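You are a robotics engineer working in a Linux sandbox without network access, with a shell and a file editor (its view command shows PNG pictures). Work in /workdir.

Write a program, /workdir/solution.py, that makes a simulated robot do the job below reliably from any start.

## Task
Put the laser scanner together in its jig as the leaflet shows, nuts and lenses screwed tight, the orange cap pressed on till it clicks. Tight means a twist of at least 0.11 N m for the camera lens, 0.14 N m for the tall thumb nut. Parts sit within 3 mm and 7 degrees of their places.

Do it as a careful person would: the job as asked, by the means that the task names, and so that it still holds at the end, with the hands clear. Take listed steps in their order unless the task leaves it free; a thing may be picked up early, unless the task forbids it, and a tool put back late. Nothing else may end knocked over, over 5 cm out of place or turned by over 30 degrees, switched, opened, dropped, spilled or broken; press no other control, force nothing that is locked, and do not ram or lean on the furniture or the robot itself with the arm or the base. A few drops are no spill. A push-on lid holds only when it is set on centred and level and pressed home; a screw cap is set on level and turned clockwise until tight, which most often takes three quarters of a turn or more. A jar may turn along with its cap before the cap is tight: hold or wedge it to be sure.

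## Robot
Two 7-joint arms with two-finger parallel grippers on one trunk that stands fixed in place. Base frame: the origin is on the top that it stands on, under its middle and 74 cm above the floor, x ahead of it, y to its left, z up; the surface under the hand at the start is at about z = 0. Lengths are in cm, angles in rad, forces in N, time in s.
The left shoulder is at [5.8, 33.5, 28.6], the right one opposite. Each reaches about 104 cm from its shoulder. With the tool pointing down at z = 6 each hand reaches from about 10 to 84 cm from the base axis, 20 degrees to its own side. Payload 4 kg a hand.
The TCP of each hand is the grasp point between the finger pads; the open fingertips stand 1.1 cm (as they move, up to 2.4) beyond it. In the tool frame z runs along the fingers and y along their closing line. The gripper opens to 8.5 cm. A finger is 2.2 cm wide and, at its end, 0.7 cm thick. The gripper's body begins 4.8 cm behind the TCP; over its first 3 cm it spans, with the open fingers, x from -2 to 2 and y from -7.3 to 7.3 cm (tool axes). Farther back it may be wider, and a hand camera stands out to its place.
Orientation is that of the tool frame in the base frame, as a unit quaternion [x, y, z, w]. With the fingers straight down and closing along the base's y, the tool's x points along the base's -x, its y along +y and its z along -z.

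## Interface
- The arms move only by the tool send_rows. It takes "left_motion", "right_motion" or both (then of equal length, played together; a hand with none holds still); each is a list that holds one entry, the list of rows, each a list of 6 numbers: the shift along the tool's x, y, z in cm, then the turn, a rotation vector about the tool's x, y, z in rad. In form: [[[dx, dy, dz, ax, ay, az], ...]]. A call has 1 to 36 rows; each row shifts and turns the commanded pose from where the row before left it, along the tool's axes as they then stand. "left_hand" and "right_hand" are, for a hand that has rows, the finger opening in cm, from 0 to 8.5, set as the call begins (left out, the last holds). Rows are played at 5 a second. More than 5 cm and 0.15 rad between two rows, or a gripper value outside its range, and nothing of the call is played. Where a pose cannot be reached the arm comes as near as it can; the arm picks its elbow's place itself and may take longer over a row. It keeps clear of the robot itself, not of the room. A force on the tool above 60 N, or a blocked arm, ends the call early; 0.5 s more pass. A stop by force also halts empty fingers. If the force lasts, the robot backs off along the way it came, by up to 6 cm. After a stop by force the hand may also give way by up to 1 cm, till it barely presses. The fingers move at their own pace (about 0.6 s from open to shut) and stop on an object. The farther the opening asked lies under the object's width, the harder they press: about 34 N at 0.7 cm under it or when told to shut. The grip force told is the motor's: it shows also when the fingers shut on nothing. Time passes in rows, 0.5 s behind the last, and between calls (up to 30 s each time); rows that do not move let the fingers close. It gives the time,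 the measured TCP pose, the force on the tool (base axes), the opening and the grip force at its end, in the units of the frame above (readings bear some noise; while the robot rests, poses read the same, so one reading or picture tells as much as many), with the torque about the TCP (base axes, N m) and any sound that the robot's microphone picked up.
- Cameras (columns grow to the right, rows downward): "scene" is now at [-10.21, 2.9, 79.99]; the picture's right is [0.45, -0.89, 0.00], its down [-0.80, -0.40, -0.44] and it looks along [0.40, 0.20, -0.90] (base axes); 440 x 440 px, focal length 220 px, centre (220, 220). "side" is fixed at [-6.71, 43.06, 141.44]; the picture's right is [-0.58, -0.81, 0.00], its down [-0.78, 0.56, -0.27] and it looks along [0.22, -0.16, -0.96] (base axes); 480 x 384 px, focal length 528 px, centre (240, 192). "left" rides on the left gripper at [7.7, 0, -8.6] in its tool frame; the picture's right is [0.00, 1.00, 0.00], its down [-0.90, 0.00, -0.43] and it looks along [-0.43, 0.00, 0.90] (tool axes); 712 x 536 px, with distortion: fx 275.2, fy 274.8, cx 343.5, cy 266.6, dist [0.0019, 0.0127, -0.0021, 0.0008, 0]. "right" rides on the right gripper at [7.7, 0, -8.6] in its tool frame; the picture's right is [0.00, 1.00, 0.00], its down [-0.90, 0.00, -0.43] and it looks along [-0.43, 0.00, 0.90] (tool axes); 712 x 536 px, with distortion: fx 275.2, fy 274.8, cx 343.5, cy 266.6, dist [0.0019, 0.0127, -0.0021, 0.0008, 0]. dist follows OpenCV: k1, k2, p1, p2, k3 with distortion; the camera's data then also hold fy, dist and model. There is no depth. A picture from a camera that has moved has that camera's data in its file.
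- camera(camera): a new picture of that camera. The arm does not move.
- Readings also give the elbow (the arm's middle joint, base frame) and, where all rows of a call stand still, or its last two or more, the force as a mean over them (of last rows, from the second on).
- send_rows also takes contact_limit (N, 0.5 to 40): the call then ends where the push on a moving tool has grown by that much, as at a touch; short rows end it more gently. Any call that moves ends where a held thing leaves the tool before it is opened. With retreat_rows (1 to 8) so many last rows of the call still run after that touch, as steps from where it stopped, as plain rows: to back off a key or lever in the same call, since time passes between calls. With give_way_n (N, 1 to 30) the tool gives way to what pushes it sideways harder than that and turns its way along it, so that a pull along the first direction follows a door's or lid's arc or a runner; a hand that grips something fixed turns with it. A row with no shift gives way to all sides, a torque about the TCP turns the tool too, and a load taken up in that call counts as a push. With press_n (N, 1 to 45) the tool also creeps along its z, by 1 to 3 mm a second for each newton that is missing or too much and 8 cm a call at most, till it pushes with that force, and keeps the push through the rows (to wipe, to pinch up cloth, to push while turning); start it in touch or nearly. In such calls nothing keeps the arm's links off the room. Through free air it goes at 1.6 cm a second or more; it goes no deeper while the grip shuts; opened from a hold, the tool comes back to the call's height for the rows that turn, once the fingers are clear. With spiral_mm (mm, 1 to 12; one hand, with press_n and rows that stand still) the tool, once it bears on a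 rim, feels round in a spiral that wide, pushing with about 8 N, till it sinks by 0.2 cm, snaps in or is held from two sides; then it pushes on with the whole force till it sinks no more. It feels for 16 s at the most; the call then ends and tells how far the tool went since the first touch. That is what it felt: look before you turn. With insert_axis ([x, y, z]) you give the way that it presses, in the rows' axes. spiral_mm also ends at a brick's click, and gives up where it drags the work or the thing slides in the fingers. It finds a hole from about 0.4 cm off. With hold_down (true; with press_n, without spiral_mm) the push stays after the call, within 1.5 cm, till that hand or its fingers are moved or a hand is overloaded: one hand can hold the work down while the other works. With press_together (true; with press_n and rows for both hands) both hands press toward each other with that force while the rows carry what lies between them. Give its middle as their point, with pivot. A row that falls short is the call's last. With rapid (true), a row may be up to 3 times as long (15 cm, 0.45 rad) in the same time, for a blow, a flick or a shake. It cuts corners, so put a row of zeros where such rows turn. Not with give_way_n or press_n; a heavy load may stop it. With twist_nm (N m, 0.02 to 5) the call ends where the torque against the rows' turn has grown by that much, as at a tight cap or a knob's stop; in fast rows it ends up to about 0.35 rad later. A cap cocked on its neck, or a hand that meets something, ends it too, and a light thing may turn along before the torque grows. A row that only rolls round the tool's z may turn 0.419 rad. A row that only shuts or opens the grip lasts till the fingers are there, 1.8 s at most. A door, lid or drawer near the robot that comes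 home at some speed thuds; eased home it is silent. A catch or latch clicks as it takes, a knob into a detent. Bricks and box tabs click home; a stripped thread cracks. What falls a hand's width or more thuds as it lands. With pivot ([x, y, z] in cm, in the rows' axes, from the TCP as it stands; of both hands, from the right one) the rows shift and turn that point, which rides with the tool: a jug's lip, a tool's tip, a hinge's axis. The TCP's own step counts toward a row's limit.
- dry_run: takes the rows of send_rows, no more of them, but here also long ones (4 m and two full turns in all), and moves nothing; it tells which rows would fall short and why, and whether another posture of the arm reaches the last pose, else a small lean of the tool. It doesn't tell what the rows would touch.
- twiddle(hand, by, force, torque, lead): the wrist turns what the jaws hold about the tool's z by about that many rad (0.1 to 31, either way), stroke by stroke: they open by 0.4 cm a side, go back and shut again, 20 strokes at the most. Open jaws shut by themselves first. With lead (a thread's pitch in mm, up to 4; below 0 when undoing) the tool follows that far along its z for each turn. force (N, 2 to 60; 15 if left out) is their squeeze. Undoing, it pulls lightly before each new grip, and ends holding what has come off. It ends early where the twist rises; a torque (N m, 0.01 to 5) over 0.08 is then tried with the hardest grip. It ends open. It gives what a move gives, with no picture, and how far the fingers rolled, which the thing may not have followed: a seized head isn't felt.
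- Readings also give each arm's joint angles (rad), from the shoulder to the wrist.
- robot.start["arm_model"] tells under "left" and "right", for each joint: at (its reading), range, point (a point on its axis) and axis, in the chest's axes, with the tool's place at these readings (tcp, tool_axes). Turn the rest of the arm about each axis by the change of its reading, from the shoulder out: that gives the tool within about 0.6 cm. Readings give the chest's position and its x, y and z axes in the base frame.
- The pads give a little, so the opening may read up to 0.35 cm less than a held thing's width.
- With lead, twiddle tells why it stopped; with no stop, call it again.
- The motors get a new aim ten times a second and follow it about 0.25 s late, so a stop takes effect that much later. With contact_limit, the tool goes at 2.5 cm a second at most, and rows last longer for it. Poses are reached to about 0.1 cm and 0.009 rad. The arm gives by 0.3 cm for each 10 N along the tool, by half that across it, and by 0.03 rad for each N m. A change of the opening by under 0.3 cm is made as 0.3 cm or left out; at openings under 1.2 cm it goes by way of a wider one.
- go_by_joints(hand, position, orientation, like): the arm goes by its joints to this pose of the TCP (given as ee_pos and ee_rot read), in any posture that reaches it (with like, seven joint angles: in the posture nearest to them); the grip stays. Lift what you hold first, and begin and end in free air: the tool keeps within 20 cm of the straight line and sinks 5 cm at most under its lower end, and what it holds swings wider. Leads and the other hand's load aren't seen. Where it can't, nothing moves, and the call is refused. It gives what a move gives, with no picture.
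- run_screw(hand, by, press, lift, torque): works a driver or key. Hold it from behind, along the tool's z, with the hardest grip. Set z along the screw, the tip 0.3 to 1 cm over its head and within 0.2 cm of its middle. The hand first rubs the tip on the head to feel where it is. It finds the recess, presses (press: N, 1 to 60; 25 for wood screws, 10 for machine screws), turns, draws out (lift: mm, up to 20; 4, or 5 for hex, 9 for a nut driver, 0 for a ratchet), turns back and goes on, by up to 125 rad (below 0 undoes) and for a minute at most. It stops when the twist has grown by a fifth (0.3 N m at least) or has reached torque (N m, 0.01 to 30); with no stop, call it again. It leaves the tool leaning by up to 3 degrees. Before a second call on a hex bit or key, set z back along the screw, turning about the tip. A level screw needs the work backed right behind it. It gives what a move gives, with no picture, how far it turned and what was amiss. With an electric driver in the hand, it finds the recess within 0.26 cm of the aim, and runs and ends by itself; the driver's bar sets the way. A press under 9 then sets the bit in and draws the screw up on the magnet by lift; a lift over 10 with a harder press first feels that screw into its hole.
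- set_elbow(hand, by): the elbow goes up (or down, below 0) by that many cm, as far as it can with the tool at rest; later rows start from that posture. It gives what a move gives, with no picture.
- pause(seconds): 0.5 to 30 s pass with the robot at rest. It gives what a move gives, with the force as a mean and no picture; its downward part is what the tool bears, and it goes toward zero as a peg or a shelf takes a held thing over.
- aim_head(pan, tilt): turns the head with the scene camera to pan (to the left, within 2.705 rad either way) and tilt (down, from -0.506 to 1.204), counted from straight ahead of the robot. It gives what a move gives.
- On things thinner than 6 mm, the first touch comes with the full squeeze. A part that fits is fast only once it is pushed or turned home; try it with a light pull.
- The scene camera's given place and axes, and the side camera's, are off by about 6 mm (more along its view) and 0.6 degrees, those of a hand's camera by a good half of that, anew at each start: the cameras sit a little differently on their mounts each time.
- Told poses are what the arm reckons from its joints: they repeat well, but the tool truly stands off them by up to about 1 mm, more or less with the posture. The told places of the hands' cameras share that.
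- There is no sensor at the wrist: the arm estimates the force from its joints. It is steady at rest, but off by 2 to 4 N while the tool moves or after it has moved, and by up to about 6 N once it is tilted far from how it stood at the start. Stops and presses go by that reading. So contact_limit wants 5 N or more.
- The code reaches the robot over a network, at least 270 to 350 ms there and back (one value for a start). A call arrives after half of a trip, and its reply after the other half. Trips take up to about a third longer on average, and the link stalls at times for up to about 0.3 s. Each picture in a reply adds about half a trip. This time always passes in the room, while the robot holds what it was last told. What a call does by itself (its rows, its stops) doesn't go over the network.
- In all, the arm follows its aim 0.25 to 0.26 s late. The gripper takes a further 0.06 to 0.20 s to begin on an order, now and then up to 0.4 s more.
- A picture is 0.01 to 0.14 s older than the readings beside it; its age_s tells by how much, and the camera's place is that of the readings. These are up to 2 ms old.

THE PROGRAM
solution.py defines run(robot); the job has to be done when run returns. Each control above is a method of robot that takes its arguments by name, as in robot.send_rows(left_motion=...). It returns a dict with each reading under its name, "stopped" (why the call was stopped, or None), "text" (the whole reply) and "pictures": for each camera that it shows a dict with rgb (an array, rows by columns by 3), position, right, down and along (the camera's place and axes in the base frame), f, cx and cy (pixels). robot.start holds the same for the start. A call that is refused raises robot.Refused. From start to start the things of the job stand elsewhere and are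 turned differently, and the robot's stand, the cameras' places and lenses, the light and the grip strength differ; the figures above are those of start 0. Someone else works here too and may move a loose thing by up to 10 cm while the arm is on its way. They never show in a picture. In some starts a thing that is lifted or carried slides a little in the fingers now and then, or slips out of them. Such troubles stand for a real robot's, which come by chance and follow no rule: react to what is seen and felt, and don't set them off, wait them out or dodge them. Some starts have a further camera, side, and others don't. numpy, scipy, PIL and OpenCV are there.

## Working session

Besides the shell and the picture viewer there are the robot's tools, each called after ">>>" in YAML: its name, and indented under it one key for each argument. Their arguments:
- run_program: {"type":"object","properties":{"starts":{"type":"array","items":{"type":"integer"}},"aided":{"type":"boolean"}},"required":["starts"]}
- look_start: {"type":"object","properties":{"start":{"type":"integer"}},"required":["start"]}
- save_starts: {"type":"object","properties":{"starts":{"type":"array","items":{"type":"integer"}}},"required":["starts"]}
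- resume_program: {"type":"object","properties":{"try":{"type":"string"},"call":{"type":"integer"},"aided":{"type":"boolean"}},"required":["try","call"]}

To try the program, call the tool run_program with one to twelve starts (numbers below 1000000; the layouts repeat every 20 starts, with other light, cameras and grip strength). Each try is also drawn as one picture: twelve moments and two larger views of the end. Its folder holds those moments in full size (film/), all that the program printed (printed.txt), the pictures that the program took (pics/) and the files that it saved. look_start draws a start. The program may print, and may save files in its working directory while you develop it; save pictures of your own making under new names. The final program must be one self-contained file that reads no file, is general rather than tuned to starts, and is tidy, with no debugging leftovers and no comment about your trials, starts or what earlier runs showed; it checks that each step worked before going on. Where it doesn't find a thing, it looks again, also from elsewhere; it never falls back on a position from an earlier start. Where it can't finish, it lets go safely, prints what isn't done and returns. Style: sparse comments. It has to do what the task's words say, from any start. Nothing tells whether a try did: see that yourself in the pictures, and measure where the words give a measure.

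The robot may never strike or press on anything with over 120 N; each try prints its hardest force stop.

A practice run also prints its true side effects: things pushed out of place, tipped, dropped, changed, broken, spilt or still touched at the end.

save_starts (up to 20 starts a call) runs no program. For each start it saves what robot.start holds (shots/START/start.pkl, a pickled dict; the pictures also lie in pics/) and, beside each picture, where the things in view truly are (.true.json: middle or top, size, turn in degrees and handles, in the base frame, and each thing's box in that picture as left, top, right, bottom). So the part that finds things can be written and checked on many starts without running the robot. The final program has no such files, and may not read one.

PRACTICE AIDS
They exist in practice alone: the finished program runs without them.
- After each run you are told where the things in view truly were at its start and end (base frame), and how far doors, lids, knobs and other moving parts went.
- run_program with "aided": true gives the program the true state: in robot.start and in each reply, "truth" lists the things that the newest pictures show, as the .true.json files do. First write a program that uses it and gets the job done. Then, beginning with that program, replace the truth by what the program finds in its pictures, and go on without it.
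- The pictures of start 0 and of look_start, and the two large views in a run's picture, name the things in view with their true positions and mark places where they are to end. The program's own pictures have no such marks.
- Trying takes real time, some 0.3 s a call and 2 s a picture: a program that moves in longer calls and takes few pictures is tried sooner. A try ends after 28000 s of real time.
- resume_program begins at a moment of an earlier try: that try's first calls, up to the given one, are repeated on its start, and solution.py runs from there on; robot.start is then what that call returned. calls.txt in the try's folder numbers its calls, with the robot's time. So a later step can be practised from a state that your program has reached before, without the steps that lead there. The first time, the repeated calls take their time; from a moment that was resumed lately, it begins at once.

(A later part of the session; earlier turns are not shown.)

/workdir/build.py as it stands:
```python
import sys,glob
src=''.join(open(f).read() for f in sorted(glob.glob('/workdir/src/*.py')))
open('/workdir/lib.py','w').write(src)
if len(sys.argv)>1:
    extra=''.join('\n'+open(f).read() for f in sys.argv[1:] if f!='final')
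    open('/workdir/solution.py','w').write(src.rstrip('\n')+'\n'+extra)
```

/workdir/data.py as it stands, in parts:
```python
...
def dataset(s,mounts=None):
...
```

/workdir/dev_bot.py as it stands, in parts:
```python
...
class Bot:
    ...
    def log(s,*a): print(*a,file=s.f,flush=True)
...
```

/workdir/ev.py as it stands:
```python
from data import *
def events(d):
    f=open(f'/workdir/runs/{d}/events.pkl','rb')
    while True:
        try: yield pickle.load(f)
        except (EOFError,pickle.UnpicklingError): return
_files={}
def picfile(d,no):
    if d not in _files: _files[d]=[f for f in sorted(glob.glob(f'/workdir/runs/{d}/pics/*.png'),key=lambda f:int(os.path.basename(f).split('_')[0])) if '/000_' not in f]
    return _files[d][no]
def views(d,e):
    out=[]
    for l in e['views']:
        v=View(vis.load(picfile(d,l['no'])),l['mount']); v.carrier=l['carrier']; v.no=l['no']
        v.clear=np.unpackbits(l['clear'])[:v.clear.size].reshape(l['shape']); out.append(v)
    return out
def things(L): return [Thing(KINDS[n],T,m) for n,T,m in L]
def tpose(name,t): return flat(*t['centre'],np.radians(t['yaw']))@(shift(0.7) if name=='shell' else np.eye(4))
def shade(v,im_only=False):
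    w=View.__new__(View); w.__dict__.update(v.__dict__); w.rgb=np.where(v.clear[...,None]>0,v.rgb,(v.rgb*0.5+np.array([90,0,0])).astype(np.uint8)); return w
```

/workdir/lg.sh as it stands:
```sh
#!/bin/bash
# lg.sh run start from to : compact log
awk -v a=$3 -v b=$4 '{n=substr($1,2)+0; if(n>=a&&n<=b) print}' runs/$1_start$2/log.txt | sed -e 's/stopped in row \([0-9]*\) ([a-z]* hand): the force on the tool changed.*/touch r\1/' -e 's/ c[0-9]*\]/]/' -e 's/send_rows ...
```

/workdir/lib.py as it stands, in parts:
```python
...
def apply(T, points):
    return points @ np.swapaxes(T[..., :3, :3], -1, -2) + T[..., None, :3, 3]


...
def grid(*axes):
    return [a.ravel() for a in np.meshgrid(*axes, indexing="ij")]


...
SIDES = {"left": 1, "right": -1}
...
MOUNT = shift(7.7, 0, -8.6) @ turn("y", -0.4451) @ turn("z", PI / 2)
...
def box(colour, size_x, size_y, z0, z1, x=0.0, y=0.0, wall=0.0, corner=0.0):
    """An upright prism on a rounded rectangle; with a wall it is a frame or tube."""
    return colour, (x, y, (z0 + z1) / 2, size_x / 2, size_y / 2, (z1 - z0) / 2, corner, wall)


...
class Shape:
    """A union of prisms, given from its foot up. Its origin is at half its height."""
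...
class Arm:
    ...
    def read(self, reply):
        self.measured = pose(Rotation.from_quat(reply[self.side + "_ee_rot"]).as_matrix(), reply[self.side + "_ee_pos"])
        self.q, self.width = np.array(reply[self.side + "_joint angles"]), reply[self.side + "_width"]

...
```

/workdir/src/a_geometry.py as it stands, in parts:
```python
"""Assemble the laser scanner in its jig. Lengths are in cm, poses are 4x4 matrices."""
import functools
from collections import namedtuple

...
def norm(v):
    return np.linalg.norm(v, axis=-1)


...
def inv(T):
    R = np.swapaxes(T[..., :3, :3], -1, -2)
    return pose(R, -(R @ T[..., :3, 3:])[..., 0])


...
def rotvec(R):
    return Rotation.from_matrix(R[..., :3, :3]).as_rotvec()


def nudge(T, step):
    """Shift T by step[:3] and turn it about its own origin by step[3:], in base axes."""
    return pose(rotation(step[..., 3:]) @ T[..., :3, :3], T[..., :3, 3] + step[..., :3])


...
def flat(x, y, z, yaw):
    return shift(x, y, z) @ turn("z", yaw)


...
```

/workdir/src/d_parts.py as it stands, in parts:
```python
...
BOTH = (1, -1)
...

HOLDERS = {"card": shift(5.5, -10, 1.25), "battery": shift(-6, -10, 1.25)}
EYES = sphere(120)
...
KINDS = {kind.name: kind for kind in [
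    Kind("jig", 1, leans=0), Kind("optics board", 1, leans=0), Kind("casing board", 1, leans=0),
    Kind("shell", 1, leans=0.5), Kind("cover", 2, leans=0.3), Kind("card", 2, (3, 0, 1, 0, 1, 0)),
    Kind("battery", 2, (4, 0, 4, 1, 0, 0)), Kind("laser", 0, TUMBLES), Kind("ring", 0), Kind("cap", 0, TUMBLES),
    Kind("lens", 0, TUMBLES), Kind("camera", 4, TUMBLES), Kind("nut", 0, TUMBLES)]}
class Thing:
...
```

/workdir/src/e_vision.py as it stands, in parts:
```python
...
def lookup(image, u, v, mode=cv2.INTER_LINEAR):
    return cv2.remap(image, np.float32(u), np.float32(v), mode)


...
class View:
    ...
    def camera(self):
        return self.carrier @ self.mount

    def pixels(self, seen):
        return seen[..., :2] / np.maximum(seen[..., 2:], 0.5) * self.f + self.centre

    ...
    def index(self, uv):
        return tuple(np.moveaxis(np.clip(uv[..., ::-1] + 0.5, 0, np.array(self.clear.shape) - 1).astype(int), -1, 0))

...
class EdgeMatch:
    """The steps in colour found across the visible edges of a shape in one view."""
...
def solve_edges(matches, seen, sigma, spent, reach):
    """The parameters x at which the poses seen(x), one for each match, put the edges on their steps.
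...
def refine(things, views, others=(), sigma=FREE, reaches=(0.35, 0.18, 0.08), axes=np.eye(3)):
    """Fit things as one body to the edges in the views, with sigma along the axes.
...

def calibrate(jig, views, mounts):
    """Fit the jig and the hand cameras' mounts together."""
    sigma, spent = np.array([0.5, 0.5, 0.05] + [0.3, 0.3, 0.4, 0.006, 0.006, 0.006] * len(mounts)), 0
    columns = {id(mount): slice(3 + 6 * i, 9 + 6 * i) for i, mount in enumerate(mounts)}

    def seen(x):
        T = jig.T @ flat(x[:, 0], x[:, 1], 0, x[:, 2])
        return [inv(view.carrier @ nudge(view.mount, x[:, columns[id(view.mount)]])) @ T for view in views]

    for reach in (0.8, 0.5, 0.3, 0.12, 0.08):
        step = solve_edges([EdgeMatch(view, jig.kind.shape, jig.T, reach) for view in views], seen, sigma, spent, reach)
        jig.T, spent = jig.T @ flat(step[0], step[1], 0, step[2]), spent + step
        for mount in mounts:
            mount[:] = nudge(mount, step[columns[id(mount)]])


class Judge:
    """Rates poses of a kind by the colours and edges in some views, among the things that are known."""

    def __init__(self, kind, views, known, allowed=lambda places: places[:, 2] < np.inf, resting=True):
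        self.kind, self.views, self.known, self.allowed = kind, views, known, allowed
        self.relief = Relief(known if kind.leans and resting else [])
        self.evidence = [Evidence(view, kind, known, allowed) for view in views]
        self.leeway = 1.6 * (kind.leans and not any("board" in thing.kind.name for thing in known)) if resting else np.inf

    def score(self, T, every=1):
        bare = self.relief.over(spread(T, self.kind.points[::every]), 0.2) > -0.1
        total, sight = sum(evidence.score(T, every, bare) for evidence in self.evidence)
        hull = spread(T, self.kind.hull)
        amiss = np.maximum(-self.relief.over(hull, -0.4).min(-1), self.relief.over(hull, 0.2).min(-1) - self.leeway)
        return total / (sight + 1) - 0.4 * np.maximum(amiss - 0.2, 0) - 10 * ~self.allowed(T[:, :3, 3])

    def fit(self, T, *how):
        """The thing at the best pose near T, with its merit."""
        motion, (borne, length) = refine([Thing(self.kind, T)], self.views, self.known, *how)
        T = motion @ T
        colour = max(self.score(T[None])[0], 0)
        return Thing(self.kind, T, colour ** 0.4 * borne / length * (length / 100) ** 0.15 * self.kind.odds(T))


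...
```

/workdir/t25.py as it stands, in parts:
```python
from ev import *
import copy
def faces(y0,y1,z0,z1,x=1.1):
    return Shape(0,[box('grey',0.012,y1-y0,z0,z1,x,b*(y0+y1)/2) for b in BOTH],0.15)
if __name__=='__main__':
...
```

```bash
cd /workdir
python - <<'E'
import re
p='/workdir/src/e_vision.py'; s=open(p).read()
old=s[s.index('def calibrate('):s.index('class Judge:')]
new='''def calibrate(jig, views, mounts):
    """Fit the jig and the hand cameras' mounts together, to the jig's edges and those of the open pads."""
    sigma, spent = np.array([0.5, 0.5, 0.05] + [0.3, 0.3, 0.4, 0.006, 0.006, 0.006] * len(mounts)), 0
    columns = {id(mount): slice(3 + 6 * i, 9 + 6 * i) for i, mount in enumerate(mounts)}
    unmasked = list(map(copy.copy, views))
    for view in unmasked:
        view.clear = np.ones_like(view.clear)

    def seen(x):
        T = jig.T @ flat(x[:, 0], x[:, 1], 0, x[:, 2])
        tools = [inv(nudge(view.mount, x[:, columns[id(view.mount)]])) for view in views]
        return [tool @ inv(view.carrier) @ T for tool, view in zip(tools, views)] + tools

    for reach in (0.8, 0.5, 0.3, 0.3, 0.12, 0.08):
        matches = [EdgeMatch(view, jig.kind.shape, jig.T, reach) for view in views]
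        matches += [EdgeMatch(view, PADS, view.carrier, reach) for view in unmasked if reach < 0.4]
        step = solve_edges(matches, seen, sigma, spent, reach)
        jig.T, spent = jig.T @ flat(step[0], step[1], 0, step[2]), spent + step
        for mount in mounts:
            mount[:] = nudge(mount, step[columns[id(mount)]])


'''
s=s.replace(old,new); open(p,'w').write(s)
p='/workdir/src/a_geometry.py'; s=open(p).read(); s=s.replace('import functools\n','import copy\nimport functools\n'); open(p,'w').write(s)
p='/workdir/src/d_parts.py'; s=open(p).read()
s=s.replace('HOLDERS = {','PADS = Shape(0, [box("grey", 0.012, 0.55, -2.58, 0.81, 1.1, 4.675 * b) for b in BOTH], 0.3)\nHOLDERS = {'); open(p,'w').write(s)
E
python build.py dev_hook.py
cat > t27.py <<'E'
from ev import *
import sys
for s in sys.argv[1:]:
    d=f'014_start{s}'; E=list(events(d)); F=[e for e in E if e['what']=='find']
    jig=things(F[0]['result'])[0]; V=views(d,F[1]); M={h:MOUNT.copy() for h in SIDES}; old={}
    for v in V:
        h='left' if 'left' in picfile(d,v.no) else 'right'; old[h]=v.mount; v.mount=M[h]; v.side=h
    near=[v for v in V if norm(v.camera[:3,3]-jig.place)<42]
    calibrate(jig,near,list(M.values()))
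    pickle.dump(M,open(f'cache/m014_{s}.pkl','wb'))
    tj=tpose('jig',F[1]['truth']['jig'][0])
    print(s,'jig',(jig.T-tj)[:3,3],*[f'| {h} n{sum(v.side==h for v in near)} d {(M[h]-old[h])[:3,3]} {np.degrees(rotvec(M[h]@inv(MOUNT)))}' for h in SIDES])
    for h in SIDES:
        R=[]
        for e in E:
            if e['what']=='held' and h in picfile(d,e['views'][0]['no']):
                v=views(d,e)[0]; k=KINDS[e['held'][0][0]]; T=e['tool']@e['held'][0][1]; r=[]
                for m in (old[h],M[h]):
                    v.mount=m; mo,(b,l)=refine([Thing(k,T)],[v],[],np.array([0.15,0.3,0.15,0.005,0.025,0.005]),(0.35,0.18,0.08),e['tool'][:3,:3])
                    r+=[(inv(e['tool'])@mo@T)[1,3]-e['held'][0][1][1,3],b/l]
                R.append(r)
        if R: print('     ',h,len(R),'dy,ratio old/new',np.median(R,0))
E
python t27.py 0 1 3 4 5 7 9 11 17 18
```

```text
0 jig [ 0.   -0.13 -0.01] | left n6 d [-0.32  0.21 -0.02] [0.17 0.85 0.2 ] | right n4 d [-0.27 -0.24 -0.09] [-0.8   0.46 -0.21]
      left 5 dy,ratio old/new [0.02 0.6  0.12 0.58]
      right 2 dy,ratio old/new [ 0.01  0.64 -0.14  0.64]
1 jig [-0.11 -0.18  0.  ] | left n6 d [0.12 0.03 0.11] [-0.01  0.14 -0.06] | right n4 d [ 0.16 -0.13  0.1 ] [ 0.02 -0.38  0.26]
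      left 3 dy,ratio old/new [-0.03  0.65 -0.    0.64]
      right 2 dy,ratio old/new [ 0.07  0.64 -0.    0.65]
3 jig [0.12 0.01 0.  ] | left n4 d [0.1  0.01 0.13] [-0.24  0.02  0.21] | right n5 d [ 0.05 -0.    0.02] [-0.31 -0.04 -0.19]
      left 4 dy,ratio old/new [-0.01  0.69  0.    0.65]
      right 2 dy,ratio old/new [-0.01  0.7  -0.01  0.7 ]
4 jig [ 0.05 -0.09  0.  ] | left n5 d [ 0.03 -0.08  0.06] [-0.53  0.29 -0.06] | right n4 d [0.12 0.05 0.05] [-0.36  0.37 -0.25]
      left 13 dy,ratio old/new [0.05 0.6  0.   0.6 ]
      right 1 dy,ratio old/new [-0.05  0.65 -0.02  0.65]
5 jig [-0.13  0.07 -0.  ] | left n5 d [-0.13  0.03 -0.01] [ 0.09 -0.08 -0.24] | right n4 d [-0.04  0.19 -0.  ] [0.28 0.32 0.26]
      left 2 dy,ratio old/new [-0.02  0.55  0.    0.55]
7 jig [-0.08  0.14  0.  ] | left n5 d [0.   0.02 0.08] [-0.46 -0.09 -0.41] | right n5 d [0.26 0.19 0.11] [-0.49 -1.   -0.27]
      left 4 dy,ratio old/new [-0.    0.65  0.    0.65]
      right 5 dy,ratio old/new [-0.24  0.58 -0.23  0.56]
9 jig [-0.03 -0.07  0.01] | left n6 d [ 0.02 -0.01  0.06] [-0.26  0.03 -0.32] | right n4 d [ 0.04 -0.04  0.04] [-0.22 -0.38  0.19]
      left 5 dy,ratio old/new [0.01 0.58 0.02 0.58]
      right 1 dy,ratio old/new [ 0.03  0.62 -0.    0.62]
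11 jig [-0.04  0.07  0.  ] | left n4 d [ 0.03 -0.03  0.07] [ 0.06 -0.34  0.07] | right n5 d [0.01 0.01 0.  ] [-0.03 -0.1   0.38]
      left 5 dy,ratio old/new [0.01 0.62 0.   0.62]
      right 9 dy,ratio old/new [-0.01  0.61 -0.01  0.62]
17 jig [0.05 0.01 0.  ] | left n4 d [0.08 0.03 0.12] [-0.28 -0.44  0.14] | right n5 d [-0.09 -0.08 -0.01] [ 0.26 -0.09  0.09]
      left 9 dy,ratio old/new [-0.01  0.65  0.01  0.64]
      right 2 dy,ratio old/new [0.07 0.69 0.02 0.69]
18 jig [-0.09 -0.14  0.02] | left n5 d [ 0.15 -0.03  0.14] [ 0.3   0.04 -0.28] | right n5 d [ 0.14 -0.11  0.09] [ 0.15 -0.06 -0.32]
      left 9 dy,ratio old/new [ 0.02  0.64 -0.01  0.64]
      right 5 dy,ratio old/new [0.07 0.67 0.   0.69]
```

```bash
cd /workdir && python - <<'E'
p='/workdir/src/e_vision.py'; s=open(p).read()
old=s[s.index('def calibrate('):s.index('class Judge:')]
new='''def pad_offset(view):
    """The shift of the camera that puts the light sides of the open pads where the picture has them."""
    shifts = np.transpose(grid(np.arange(-1, 1, 0.06), np.arange(-1, 1, 0.06), np.arange(-1.3, 1.3, 0.1)))
    y, z = grid(np.ravel([[4.33 * b, 4.47 * b, 4.88 * b, 5.02 * b] for b in BOTH]), [-2.7, -2.46, -1.6, -0.8, 0])
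    uv = view.pixels(apply(inv(view.mount), np.c_[1.1 + 0 * y, y, z] - shifts[:, None]))
    light = np.log(9 + lookup(np.float32(view.rgb[..., 1]), uv[..., 0], uv[..., 1])).reshape(-1, 2, 4, 5)
    inside = light[:, :, 1:3, 1:]
    steps = [inside[:, :, 0] - light[:, :, 0, 1:], inside[:, :, 1] - light[:, :, 3, 1:], inside[..., 0] - light[:, :, 1:3, 0]]
    return shifts[sum(np.minimum(step.mean(-1), 0.5 + step.mean(-1) / 5).min(1) for step in steps).argmax()]


def calibrate(jig, views, mounts):
    """Fit the jig and the hand cameras' mounts together, to the jig's edges and those of the open pads."""
    sigma = np.array([0.5, 0.5, 0.05] + [0.3, 0.3, 0.4, 0.006, 0.006, 0.006] * len(mounts))
    columns, spent = {id(mount): slice(3 + 6 * i, 9 + 6 * i) for i, mount in enumerate(mounts)}, 0 * sigma
    for mount in mounts:
        offsets = [pad_offset(view) for view in views if view.mount is mount][:3]
        spent[columns[id(mount)]][:3] = offset = np.median(offsets or [np.zeros(3)], 0)
        mount[:3, 3] += offset
    unmasked = list(map(copy.copy, views))
    for view in unmasked:
        view.clear = np.ones_like(view.clear)

    def seen(x):
        T = jig.T @ flat(x[:, 0], x[:, 1], 0, x[:, 2])
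        tools = [inv(nudge(view.mount, x[:, columns[id(view.mount)]])) for view in views]
        return [tool @ inv(view.carrier) @ T for tool, view in zip(tools, views)] + tools

    for reach in (0.8, 0.5, 0.3, 0.12, 0.08):
        matches = [EdgeMatch(view, jig.kind.shape, jig.T, reach) for view in views]
        matches += [EdgeMatch(view, PADS, view.carrier, 0.03) for view in unmasked]
        step = solve_edges(matches, seen, sigma, spent, reach)
        jig.T, spent = jig.T @ flat(step[0], step[1], 0, step[2]), spent + step
        for mount in mounts:
            mount[:] = nudge(mount, step[columns[id(mount)]])


'''
s=s.replace(old,new); open(p,'w').write(s)
E
python build.py dev_hook.py; time python t27.py 0 1 3 4 5 7 9 11 17 18 | cut -c1-150
cat > t28.py <<'E'
from ev import *
import time
for s in range(20):
    V,T,M,_=dataset(s); out=[]
    for side in SIDES:
        vs=[v for v in V if v.side==side][:6]
        O=np.array([pad_offset(v) for v in vs])
        if len(O): out.append(f'{side} {np.median(O,0)} spread {np.ptp(O,axis=0)}')
    print(s,*out)
E
python t28.py
```

```text
0 jig [ 0.03 -0.12 -0.01] | left n6 d [ 0.01 -0.03  0.05] [-0.3   0.19  0.15] | right n4 d [ 0.02 -0.04  0.03] [-0.4  -0.14 -0.2 ]
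      left 5 dy,ratio old/new [ 0.02  0.6  -0.    0.61]
      right 2 dy,ratio old/new [ 0.01  0.64 -0.02  0.65]
1 jig [-0.11 -0.18  0.  ] | left n6 d [0.12 0.03 0.11] [-0.01  0.14 -0.06] | right n4 d [ 0.16 -0.13  0.1 ] [ 0.02 -0.38  0.26]
      left 3 dy,ratio old/new [-0.03  0.65 -0.    0.64]
      right 2 dy,ratio old/new [ 0.07  0.64 -0.    0.65]
3 jig [0.12 0.01 0.  ] | left n4 d [0.1  0.01 0.13] [-0.24  0.02  0.21] | right n5 d [ 0.05 -0.    0.02] [-0.31 -0.04 -0.19]
      left 4 dy,ratio old/new [-0.01  0.69  0.    0.65]
      right 2 dy,ratio old/new [-0.01  0.7  -0.    0.7 ]
4 jig [ 0.05 -0.09  0.  ] | left n5 d [ 0.03 -0.08  0.06] [-0.53  0.29 -0.06] | right n4 d [0.12 0.05 0.05] [-0.36  0.37 -0.25]
      left 13 dy,ratio old/new [ 0.05  0.6  -0.    0.6 ]
      right 1 dy,ratio old/new [-0.05  0.65 -0.02  0.65]
5 jig [-0.13  0.07 -0.  ] | left n5 d [-0.13  0.03 -0.01] [ 0.09 -0.08 -0.24] | right n4 d [-0.04  0.19 -0.  ] [0.28 0.32 0.26]
      left 2 dy,ratio old/new [-0.02  0.55  0.    0.55]
7 jig [-0.05  0.12  0.  ] | left n5 d [0.   0.01 0.08] [-0.49 -0.08 -0.48] | right n5 d [-0.3   0.52 -0.  ] [ 0.1   0.14 -0.46]
      left 4 dy,ratio old/new [-0.    0.65  0.    0.65]
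      right 5 dy,ratio old/new [-0.24  0.58 -0.04  0.69]
9 jig [-0.03 -0.07  0.01] | left n6 d [ 0.02 -0.01  0.06] [-0.26  0.03 -0.31] | right n4 d [ 0.04 -0.04  0.04] [-0.22 -0.38  0.19]
      left 5 dy,ratio old/new [0.01 0.58 0.02 0.58]
      right 1 dy,ratio old/new [ 0.03  0.62 -0.    0.62]
11 jig [-0.04  0.07  0.  ] | left n4 d [ 0.03 -0.03  0.07] [ 0.06 -0.34  0.07] | right n5 d [0.01 0.01 0.  ] [-0.03 -0.1   0.38]
      left 5 dy,ratio old/new [0.01 0.62 0.   0.62]
      right 9 dy,ratio old/new [-0.01  0.61 -0.01  0.62]
17 jig [0.05 0.01 0.  ] | left n4 d [0.08 0.03 0.12] [-0.28 -0.44  0.14] | right n5 d [-0.09 -0.08 -0.01] [ 0.26 -0.09  0.09]
      left 9 dy,ratio old/new [-0.01  0.65  0.01  0.64]
      right 2 dy,ratio old/new [0.07 0.69 0.02 0.69]
18 jig [-0.09 -0.14  0.02] | left n5 d [ 0.15 -0.03  0.14] [ 0.3   0.04 -0.28] | right n5 d [ 0.14 -0.11  0.09] [ 0.15 -0.06 -0.32]
      left 9 dy,ratio old/new [ 0.02  0.64 -0.01  0.64]
      right 5 dy,ratio old/new [0.07 0.67 0.   0.69]
0 left [ 0.02 -0.04  0.1 ] spread [0. 0. 0.] right [-0.04 -0.04  0.1 ] spread [0.06 0.   0.  ]
1 left [0.02 0.02 0.2 ] spread [0. 0. 0.] right [ 0.08 -0.1   0.1 ] spread [0. 0. 0.]
2 left [ 0.02 -0.04  0.1 ] spread [0.   0.06 0.  ] right [-0.04 -0.04  0.  ] spread [0.  0.  0.1]
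3 left [-0.04  0.02  0.2 ] spread [0.06 0.   0.1 ] right [-0.04 -0.04  0.1 ] spread [0. 0. 0.]
4 left [-0.04  0.02  0.1 ] spread [0. 0. 0.] right [ 0.02 -0.04  0.  ] spread [0.  0.  0.1]
5 left [-0.1   0.02  0.1 ] spread [0.  0.  0.1] right [-0.04  0.08  0.1 ] spread [0.06 0.   0.1 ]
6 left [0.08 0.02 0.1 ] spread [0. 0. 0.] right [-0.04  0.02  0.  ] spread [0. 0. 0.]
7 left [-0.04 -0.04  0.1 ] spread [0.   0.06 0.1 ] right [-0.1   0.14  0.1 ] spread [0. 0. 0.]
8 left [-0.04  0.02  0.1 ] spread [0.06 0.   0.  ] right [0.02 0.02 0.  ] spread [0.  0.  0.1]
9 left [-0.04 -0.04  0.1 ] spread [0.   0.06 0.  ] right [ 0.02 -0.04  0.1 ] spread [0.06 0.   0.1 ]
10 left [0.02 0.02 0.1 ] spread [0.  0.  0.1] right [0.02 0.02 0.1 ] spread [0. 0. 0.]
11 left [ 0.02 -0.04  0.1 ] spread [0. 0. 0.] right [-0.04  0.02  0.1 ] spread [0. 0. 0.]
12 left [ 0.02 -0.04  0.1 ] spread [0.  0.  0.1] right [0.02 0.02 0.  ] spread [0. 0. 0.]
13 left [-0.04 -0.04  0.2 ] spread [0.   0.06 0.1 ] right [0.02 0.02 0.1 ] spread [0.  0.  0.1]
14 left [-0.04 -0.04  0.1 ] spread [0. 0. 0.] right [-0.1   0.14  0.1 ] spread [0. 0. 0.]
15 left [-0.16 -0.4   0.1 ] spread [0. 0. 0.] right [-0.04 -0.04  0.1 ] spread [0. 0. 0.]
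16 left [ 0.02 -0.16  0.1 ] spread [0.  0.  0.1] right [-0.04 -0.04  0.  ] spread [0. 0. 0.]
17 left [ 0.02 -0.04  0.1 ] spread [0.  0.  0.1] right [-0.04 -0.04  0.1 ] spread [0. 0. 0.]
18 left [ 0.08 -0.04  0.1 ] spread [0. 0. 0.] right [ 0.02 -0.1   0.1 ] spread [0.  0.  0.1]
19 left [-0.1   0.02  0.1 ] spread [0.  0.  0.1] right [-0.04  0.08  0.  ] spread [0.06 0.   0.  ]
real	0m29.293s
user	0m28.128s
sys	0m1.168s
```

```bash
cd /workdir && wc -l src/*.py && cat src/f_room.py
```

```text
  121 src/a_geometry.py
   75 src/b_arm.py
  140 src/c_shapes.py
  155 src/d_parts.py
  395 src/e_vision.py
  167 src/f_room.py
  296 src/g_plan.py
  383 src/h_job.py
 1732 total


# ---------------------------------------------------------------- the room

BALL = sphere(30)
MAST = np.array([[-1.0, 0, 0], [-10, 0, 80]])
PILLARS = {side: shoulder(side) * np.array([[1, 1, 0], [1, 1, 1]]) for side in SIDES}
LEAFLET_WIDTH, LEAFLET_DEPTH, LEAFLET_HEIGHT, LEAFLET_LEAN = 42, 19.3, 26.5, 13.5


def to_segment(points, ends):
    way = ends[1] - ends[0]
    return norm(points - ends[0] - np.clip((points - ends[0]) @ way / (way @ way), 0, 1)[..., None] * way)


def hide_rod(view, ends, radius):
    view.hide(np.concatenate([end + radius * BALL for end in ends]))


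class Room:
    """The table and the leaflet, from where the green mat shows. Walls stand at the far and the left edge."""
    XS, YS = np.arange(-15, 95), np.arange(-85, 115)

    def __init__(self, views):
        ground = column(np.transpose(grid(self.XS, self.YS)), 0).reshape(len(self.XS), -1, 3)
        seen = green = 0
        for view in views:
            index = view.index(view.project(ground))
            shown = view.clear[index] > 0
            seen, green = seen + shown, green + (shown & (ODDS[:2, view.codes[index]].max(0) > 0.4))
        self.bare = green > 0.6 * seen
        mat = cv2.morphologyEx(np.uint8(green > 0.15 * seen), cv2.MORPH_OPEN, np.ones((3, 3)))
        rows, columns = self.XS[mat.sum(1) > 20], self.YS[mat.sum(0) > 12]
        if len(rows) < 30 or len(columns) < 30:
            raise Setback("the table is not to be seen")
        self.far, self.right, self.left = rows.max(), columns.min(), columns.max()

        covered = np.float32(np.where(mat, -1, seen > 0) * (self.YS >= self.right) * (self.YS <= self.left))
        pattern = np.pad(np.ones((7, LEAFLET_WIDTH + 1), np.float32), ((3, 0), (5, 5)), constant_values=-1)
        fit = cv2.filter2D(covered, -1, pattern, anchor=(pattern.shape[1] // 2, 3))
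        fit[np.abs(self.XS - (self.far - LEAFLET_DEPTH - 1)) > 4] = -np.inf
        i, j = np.unravel_index(fit.argmax(), fit.shape)
        self.leaflet = np.array([self.XS[i] - 0.5, self.YS[j], 0])

    def mask(self, view):
        """Leave only the table in a view."""
        view.clear &= view.silhouette(np.transpose(grid([-2.0, self.far], [self.right - 1, self.left], [0, 9.0])))
        side = [(-0.5, 0), (LEAFLET_DEPTH + 1, 0), (LEAFLET_LEAN, LEAFLET_HEIGHT + 1)]
        view.hide(self.leaflet + [(x, b * (LEAFLET_WIDTH / 2 + 1), z) for x, z in side for b in BOTH])
        return view

    def is_bare(self, points):
        i, j = (np.clip(np.round(points[..., k] - axis[0]), 0, len(axis) - 1).astype(int) for k, axis in enumerate((self.XS, self.YS)))
        return self.bare[i, j]

    def distance(self, points):
        """How far points are from the walls, the shelf over the table, the leaflet and the camera's mast."""
        x, y, z = np.moveaxis(points, -1, 0)
        ahead, aside = self.leaflet[0] - x, np.abs(y - self.leaflet[1])
        face = (ahead * LEAFLET_HEIGHT + z * LEAFLET_LEAN) / np.hypot(LEAFLET_HEIGHT, LEAFLET_LEAN)
        leaflet = np.maximum(np.maximum(face, z - LEAFLET_HEIGHT), aside - LEAFLET_WIDTH / 2)
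        shelf = np.maximum(self.far - 33 - x, 0.9 * (60 - z + 0.45 * (self.far - x)))
        return np.min([self.far - 1.5 - x, self.left - 1.5 - y, leaflet, shelf, to_segment(points, MAST) - 5], 0)


# ---------------------------------------------------------------- moving the arms

def hand_balls(width):
    """Balls in the tool frame that cover the gripper: x, y, z and radius."""
    fingers = [(0, b * (width / 2 + 0.5), fingertip(width) - z, r) for b in BOTH for z, r in ((0.7, 1.3), (3.0, 1.8))]
    wide = [(x, b * y, z, r) for b in BOTH for x, y, z, r in ((0, 4.8, -5.5, 2.6), (5.8, 2.7, -14.8, 2.8))]
    return np.array(fingers + wide + [(0, 0, -10, 4.3), (8.1, 0, -9.9, 2.8), (-4.4, 0, -9.8, 2.6)])


@functools.lru_cache(None)
def hand_points(width):
    """Points on the fingers' ends, and coarser ones on the rest of the gripper."""
    fine, coarse = [], []
    for number, (x0, x1, corners) in enumerate(gripper_pieces(width)):
        points, spacing = (fine, 0.45) if number in (0, 1, 4, 5) else (coarse, 1.1)
        for a, b in zip(corners, np.roll(corners, 1, 0)):
            for y, z in np.linspace(a, b, int(norm(b - a) / spacing) + 1, endpoint=False):
                points += [(x, y, z) for x in np.linspace(x0, x1, int((x1 - x0) / spacing) + 2)]
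    fine = np.array(fine)
    return fine[fine[:, 2] > fingertip(width) - 3], np.array(coarse)


class Arm:
    """One arm. Its tool is truly at aim, the commanded pose, nudged by error, which pictures tell."""

    def __init__(self, robot, side):
        self.robot, self.side, self.mount = robot, side, MOUNT.copy()
        self.held, self.grip, self.heard, self.is_parked = None, None, "", False
        self.read(robot.start)
        self.aim, self.error, self.lag = self.measured, np.zeros(6), np.zeros(3)

    def read(self, reply):
        self.measured = pose(Rotation.from_quat(reply[self.side + "_ee_rot"]).as_matrix(), reply[self.side + "_ee_pos"])
        self.q, self.width = np.array(reply[self.side + "_joint angles"]), reply[self.side + "_width"]

    @property
    def pose(self):
        return nudge(self.aim, self.error)

    def call(self, control, aim=None, **arguments):
        """Run a control that should end at aim, or anywhere if that is None."""
        try:
            reply = getattr(self.robot, control)(**arguments)
        except self.robot.Refused as refusal:
            raise Setback(f"the {self.side} arm refused: {refusal}") from None
        self.read(reply)
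        self.heard += "".join(text for text in reply["text"].splitlines() if text.startswith("heard"))
        self.stopped = reply["stopped"] or ""
        distance, angle = gap(self.measured, self.aim if aim is None else aim)
        self.arrived = aim is not None and not self.stopped and distance < 0.45 and angle < 0.035
        if self.arrived:
            self.aim, self.lag = aim, (self.measured - aim)[:3, 3]
        else:
            self.aim = pose((self.measured if angle > 0.02 else self.aim if aim is None else aim)[:3, :3], self.measured[:3, 3] - self.lag)
        if self.held and ("left the" in self.stopped or self.width < self.grip.width / 2 - 0.3):
            raise Slip(f"the {self.held.kind.name} slipped out")
        return reply

    def rows(self, rows, aim=None, **options):
        return self.call("send_rows", aim, **{self.side + "_motion": [np.asarray(rows).tolist()]}, **options)

    def move(self, target, step=3.0, touch=None, opening=None):
        """Go straight to the target. With touch, stop at that force and tell whether it got there."""
        path = np.r_[[self.aim], line(self.aim, nudge(target, -self.error), step)]
        steps = inv(path[:-1]) @ path[1:]
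        rows = np.c_[steps[:, :3, 3], rotvec(steps)]
        options = {"contact_limit": touch} if touch else {}
        if opening is not None:
            options[self.side + "_hand"] = opening
        for start in range(0, len(rows), 36):
            self.rows(rows[start:start + 36], path[min(start + 36, len(rows))], **options)
            if not self.arrived and not touch:
                raise Setback(f"the {self.side} arm fell short: {self.stopped}")
            if not self.arrived:
                break
        return self.arrived

    def swing(self, posture, target):
        """Go by the joints."""
        quaternion = Rotation.from_matrix(target[:3, :3]).as_quat()
        self.error = np.zeros(6)
        self.call("go_by_joints", target, hand=self.side, position=target[:3, 3].tolist(), orientation=quaternion.tolist(),
                  like=posture.tolist())
        if not self.arrived:
            raise Setback(f"the {self.side} arm fell short: {self.stopped}")

    def set_jaws(self, opening):
        self.rows(np.zeros((2, 6)), self.aim, **{self.side + "_hand": float(min(opening, 8.5))})

    def press(self, force, **options):
        """Push straight down."""
        down = (-self.aim[2, :3]).tolist()
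        self.rows(np.zeros((7, 6)), press_n=force, **({"insert_axis": down} if down[2] < 0.995 else {}), **options)

    def balls(self):
        hand = hand_balls(self.width)
        return np.r_[column(limbs(self.side, self.q), 5.0), column(apply(self.aim, hand[:, :3]), hand[:, 3])]

    def hide(self, view, own):
        joints = forward(self.side, self.q)[[1, 3, 5, 7], :3, 3]
        for ends, radius in zip([PILLARS[self.side], *zip(joints, joints[1:])], (6, 6.5) if own else (6, 6.5, 6.5, 10)):
            hide_rod(view, ends, radius)
```

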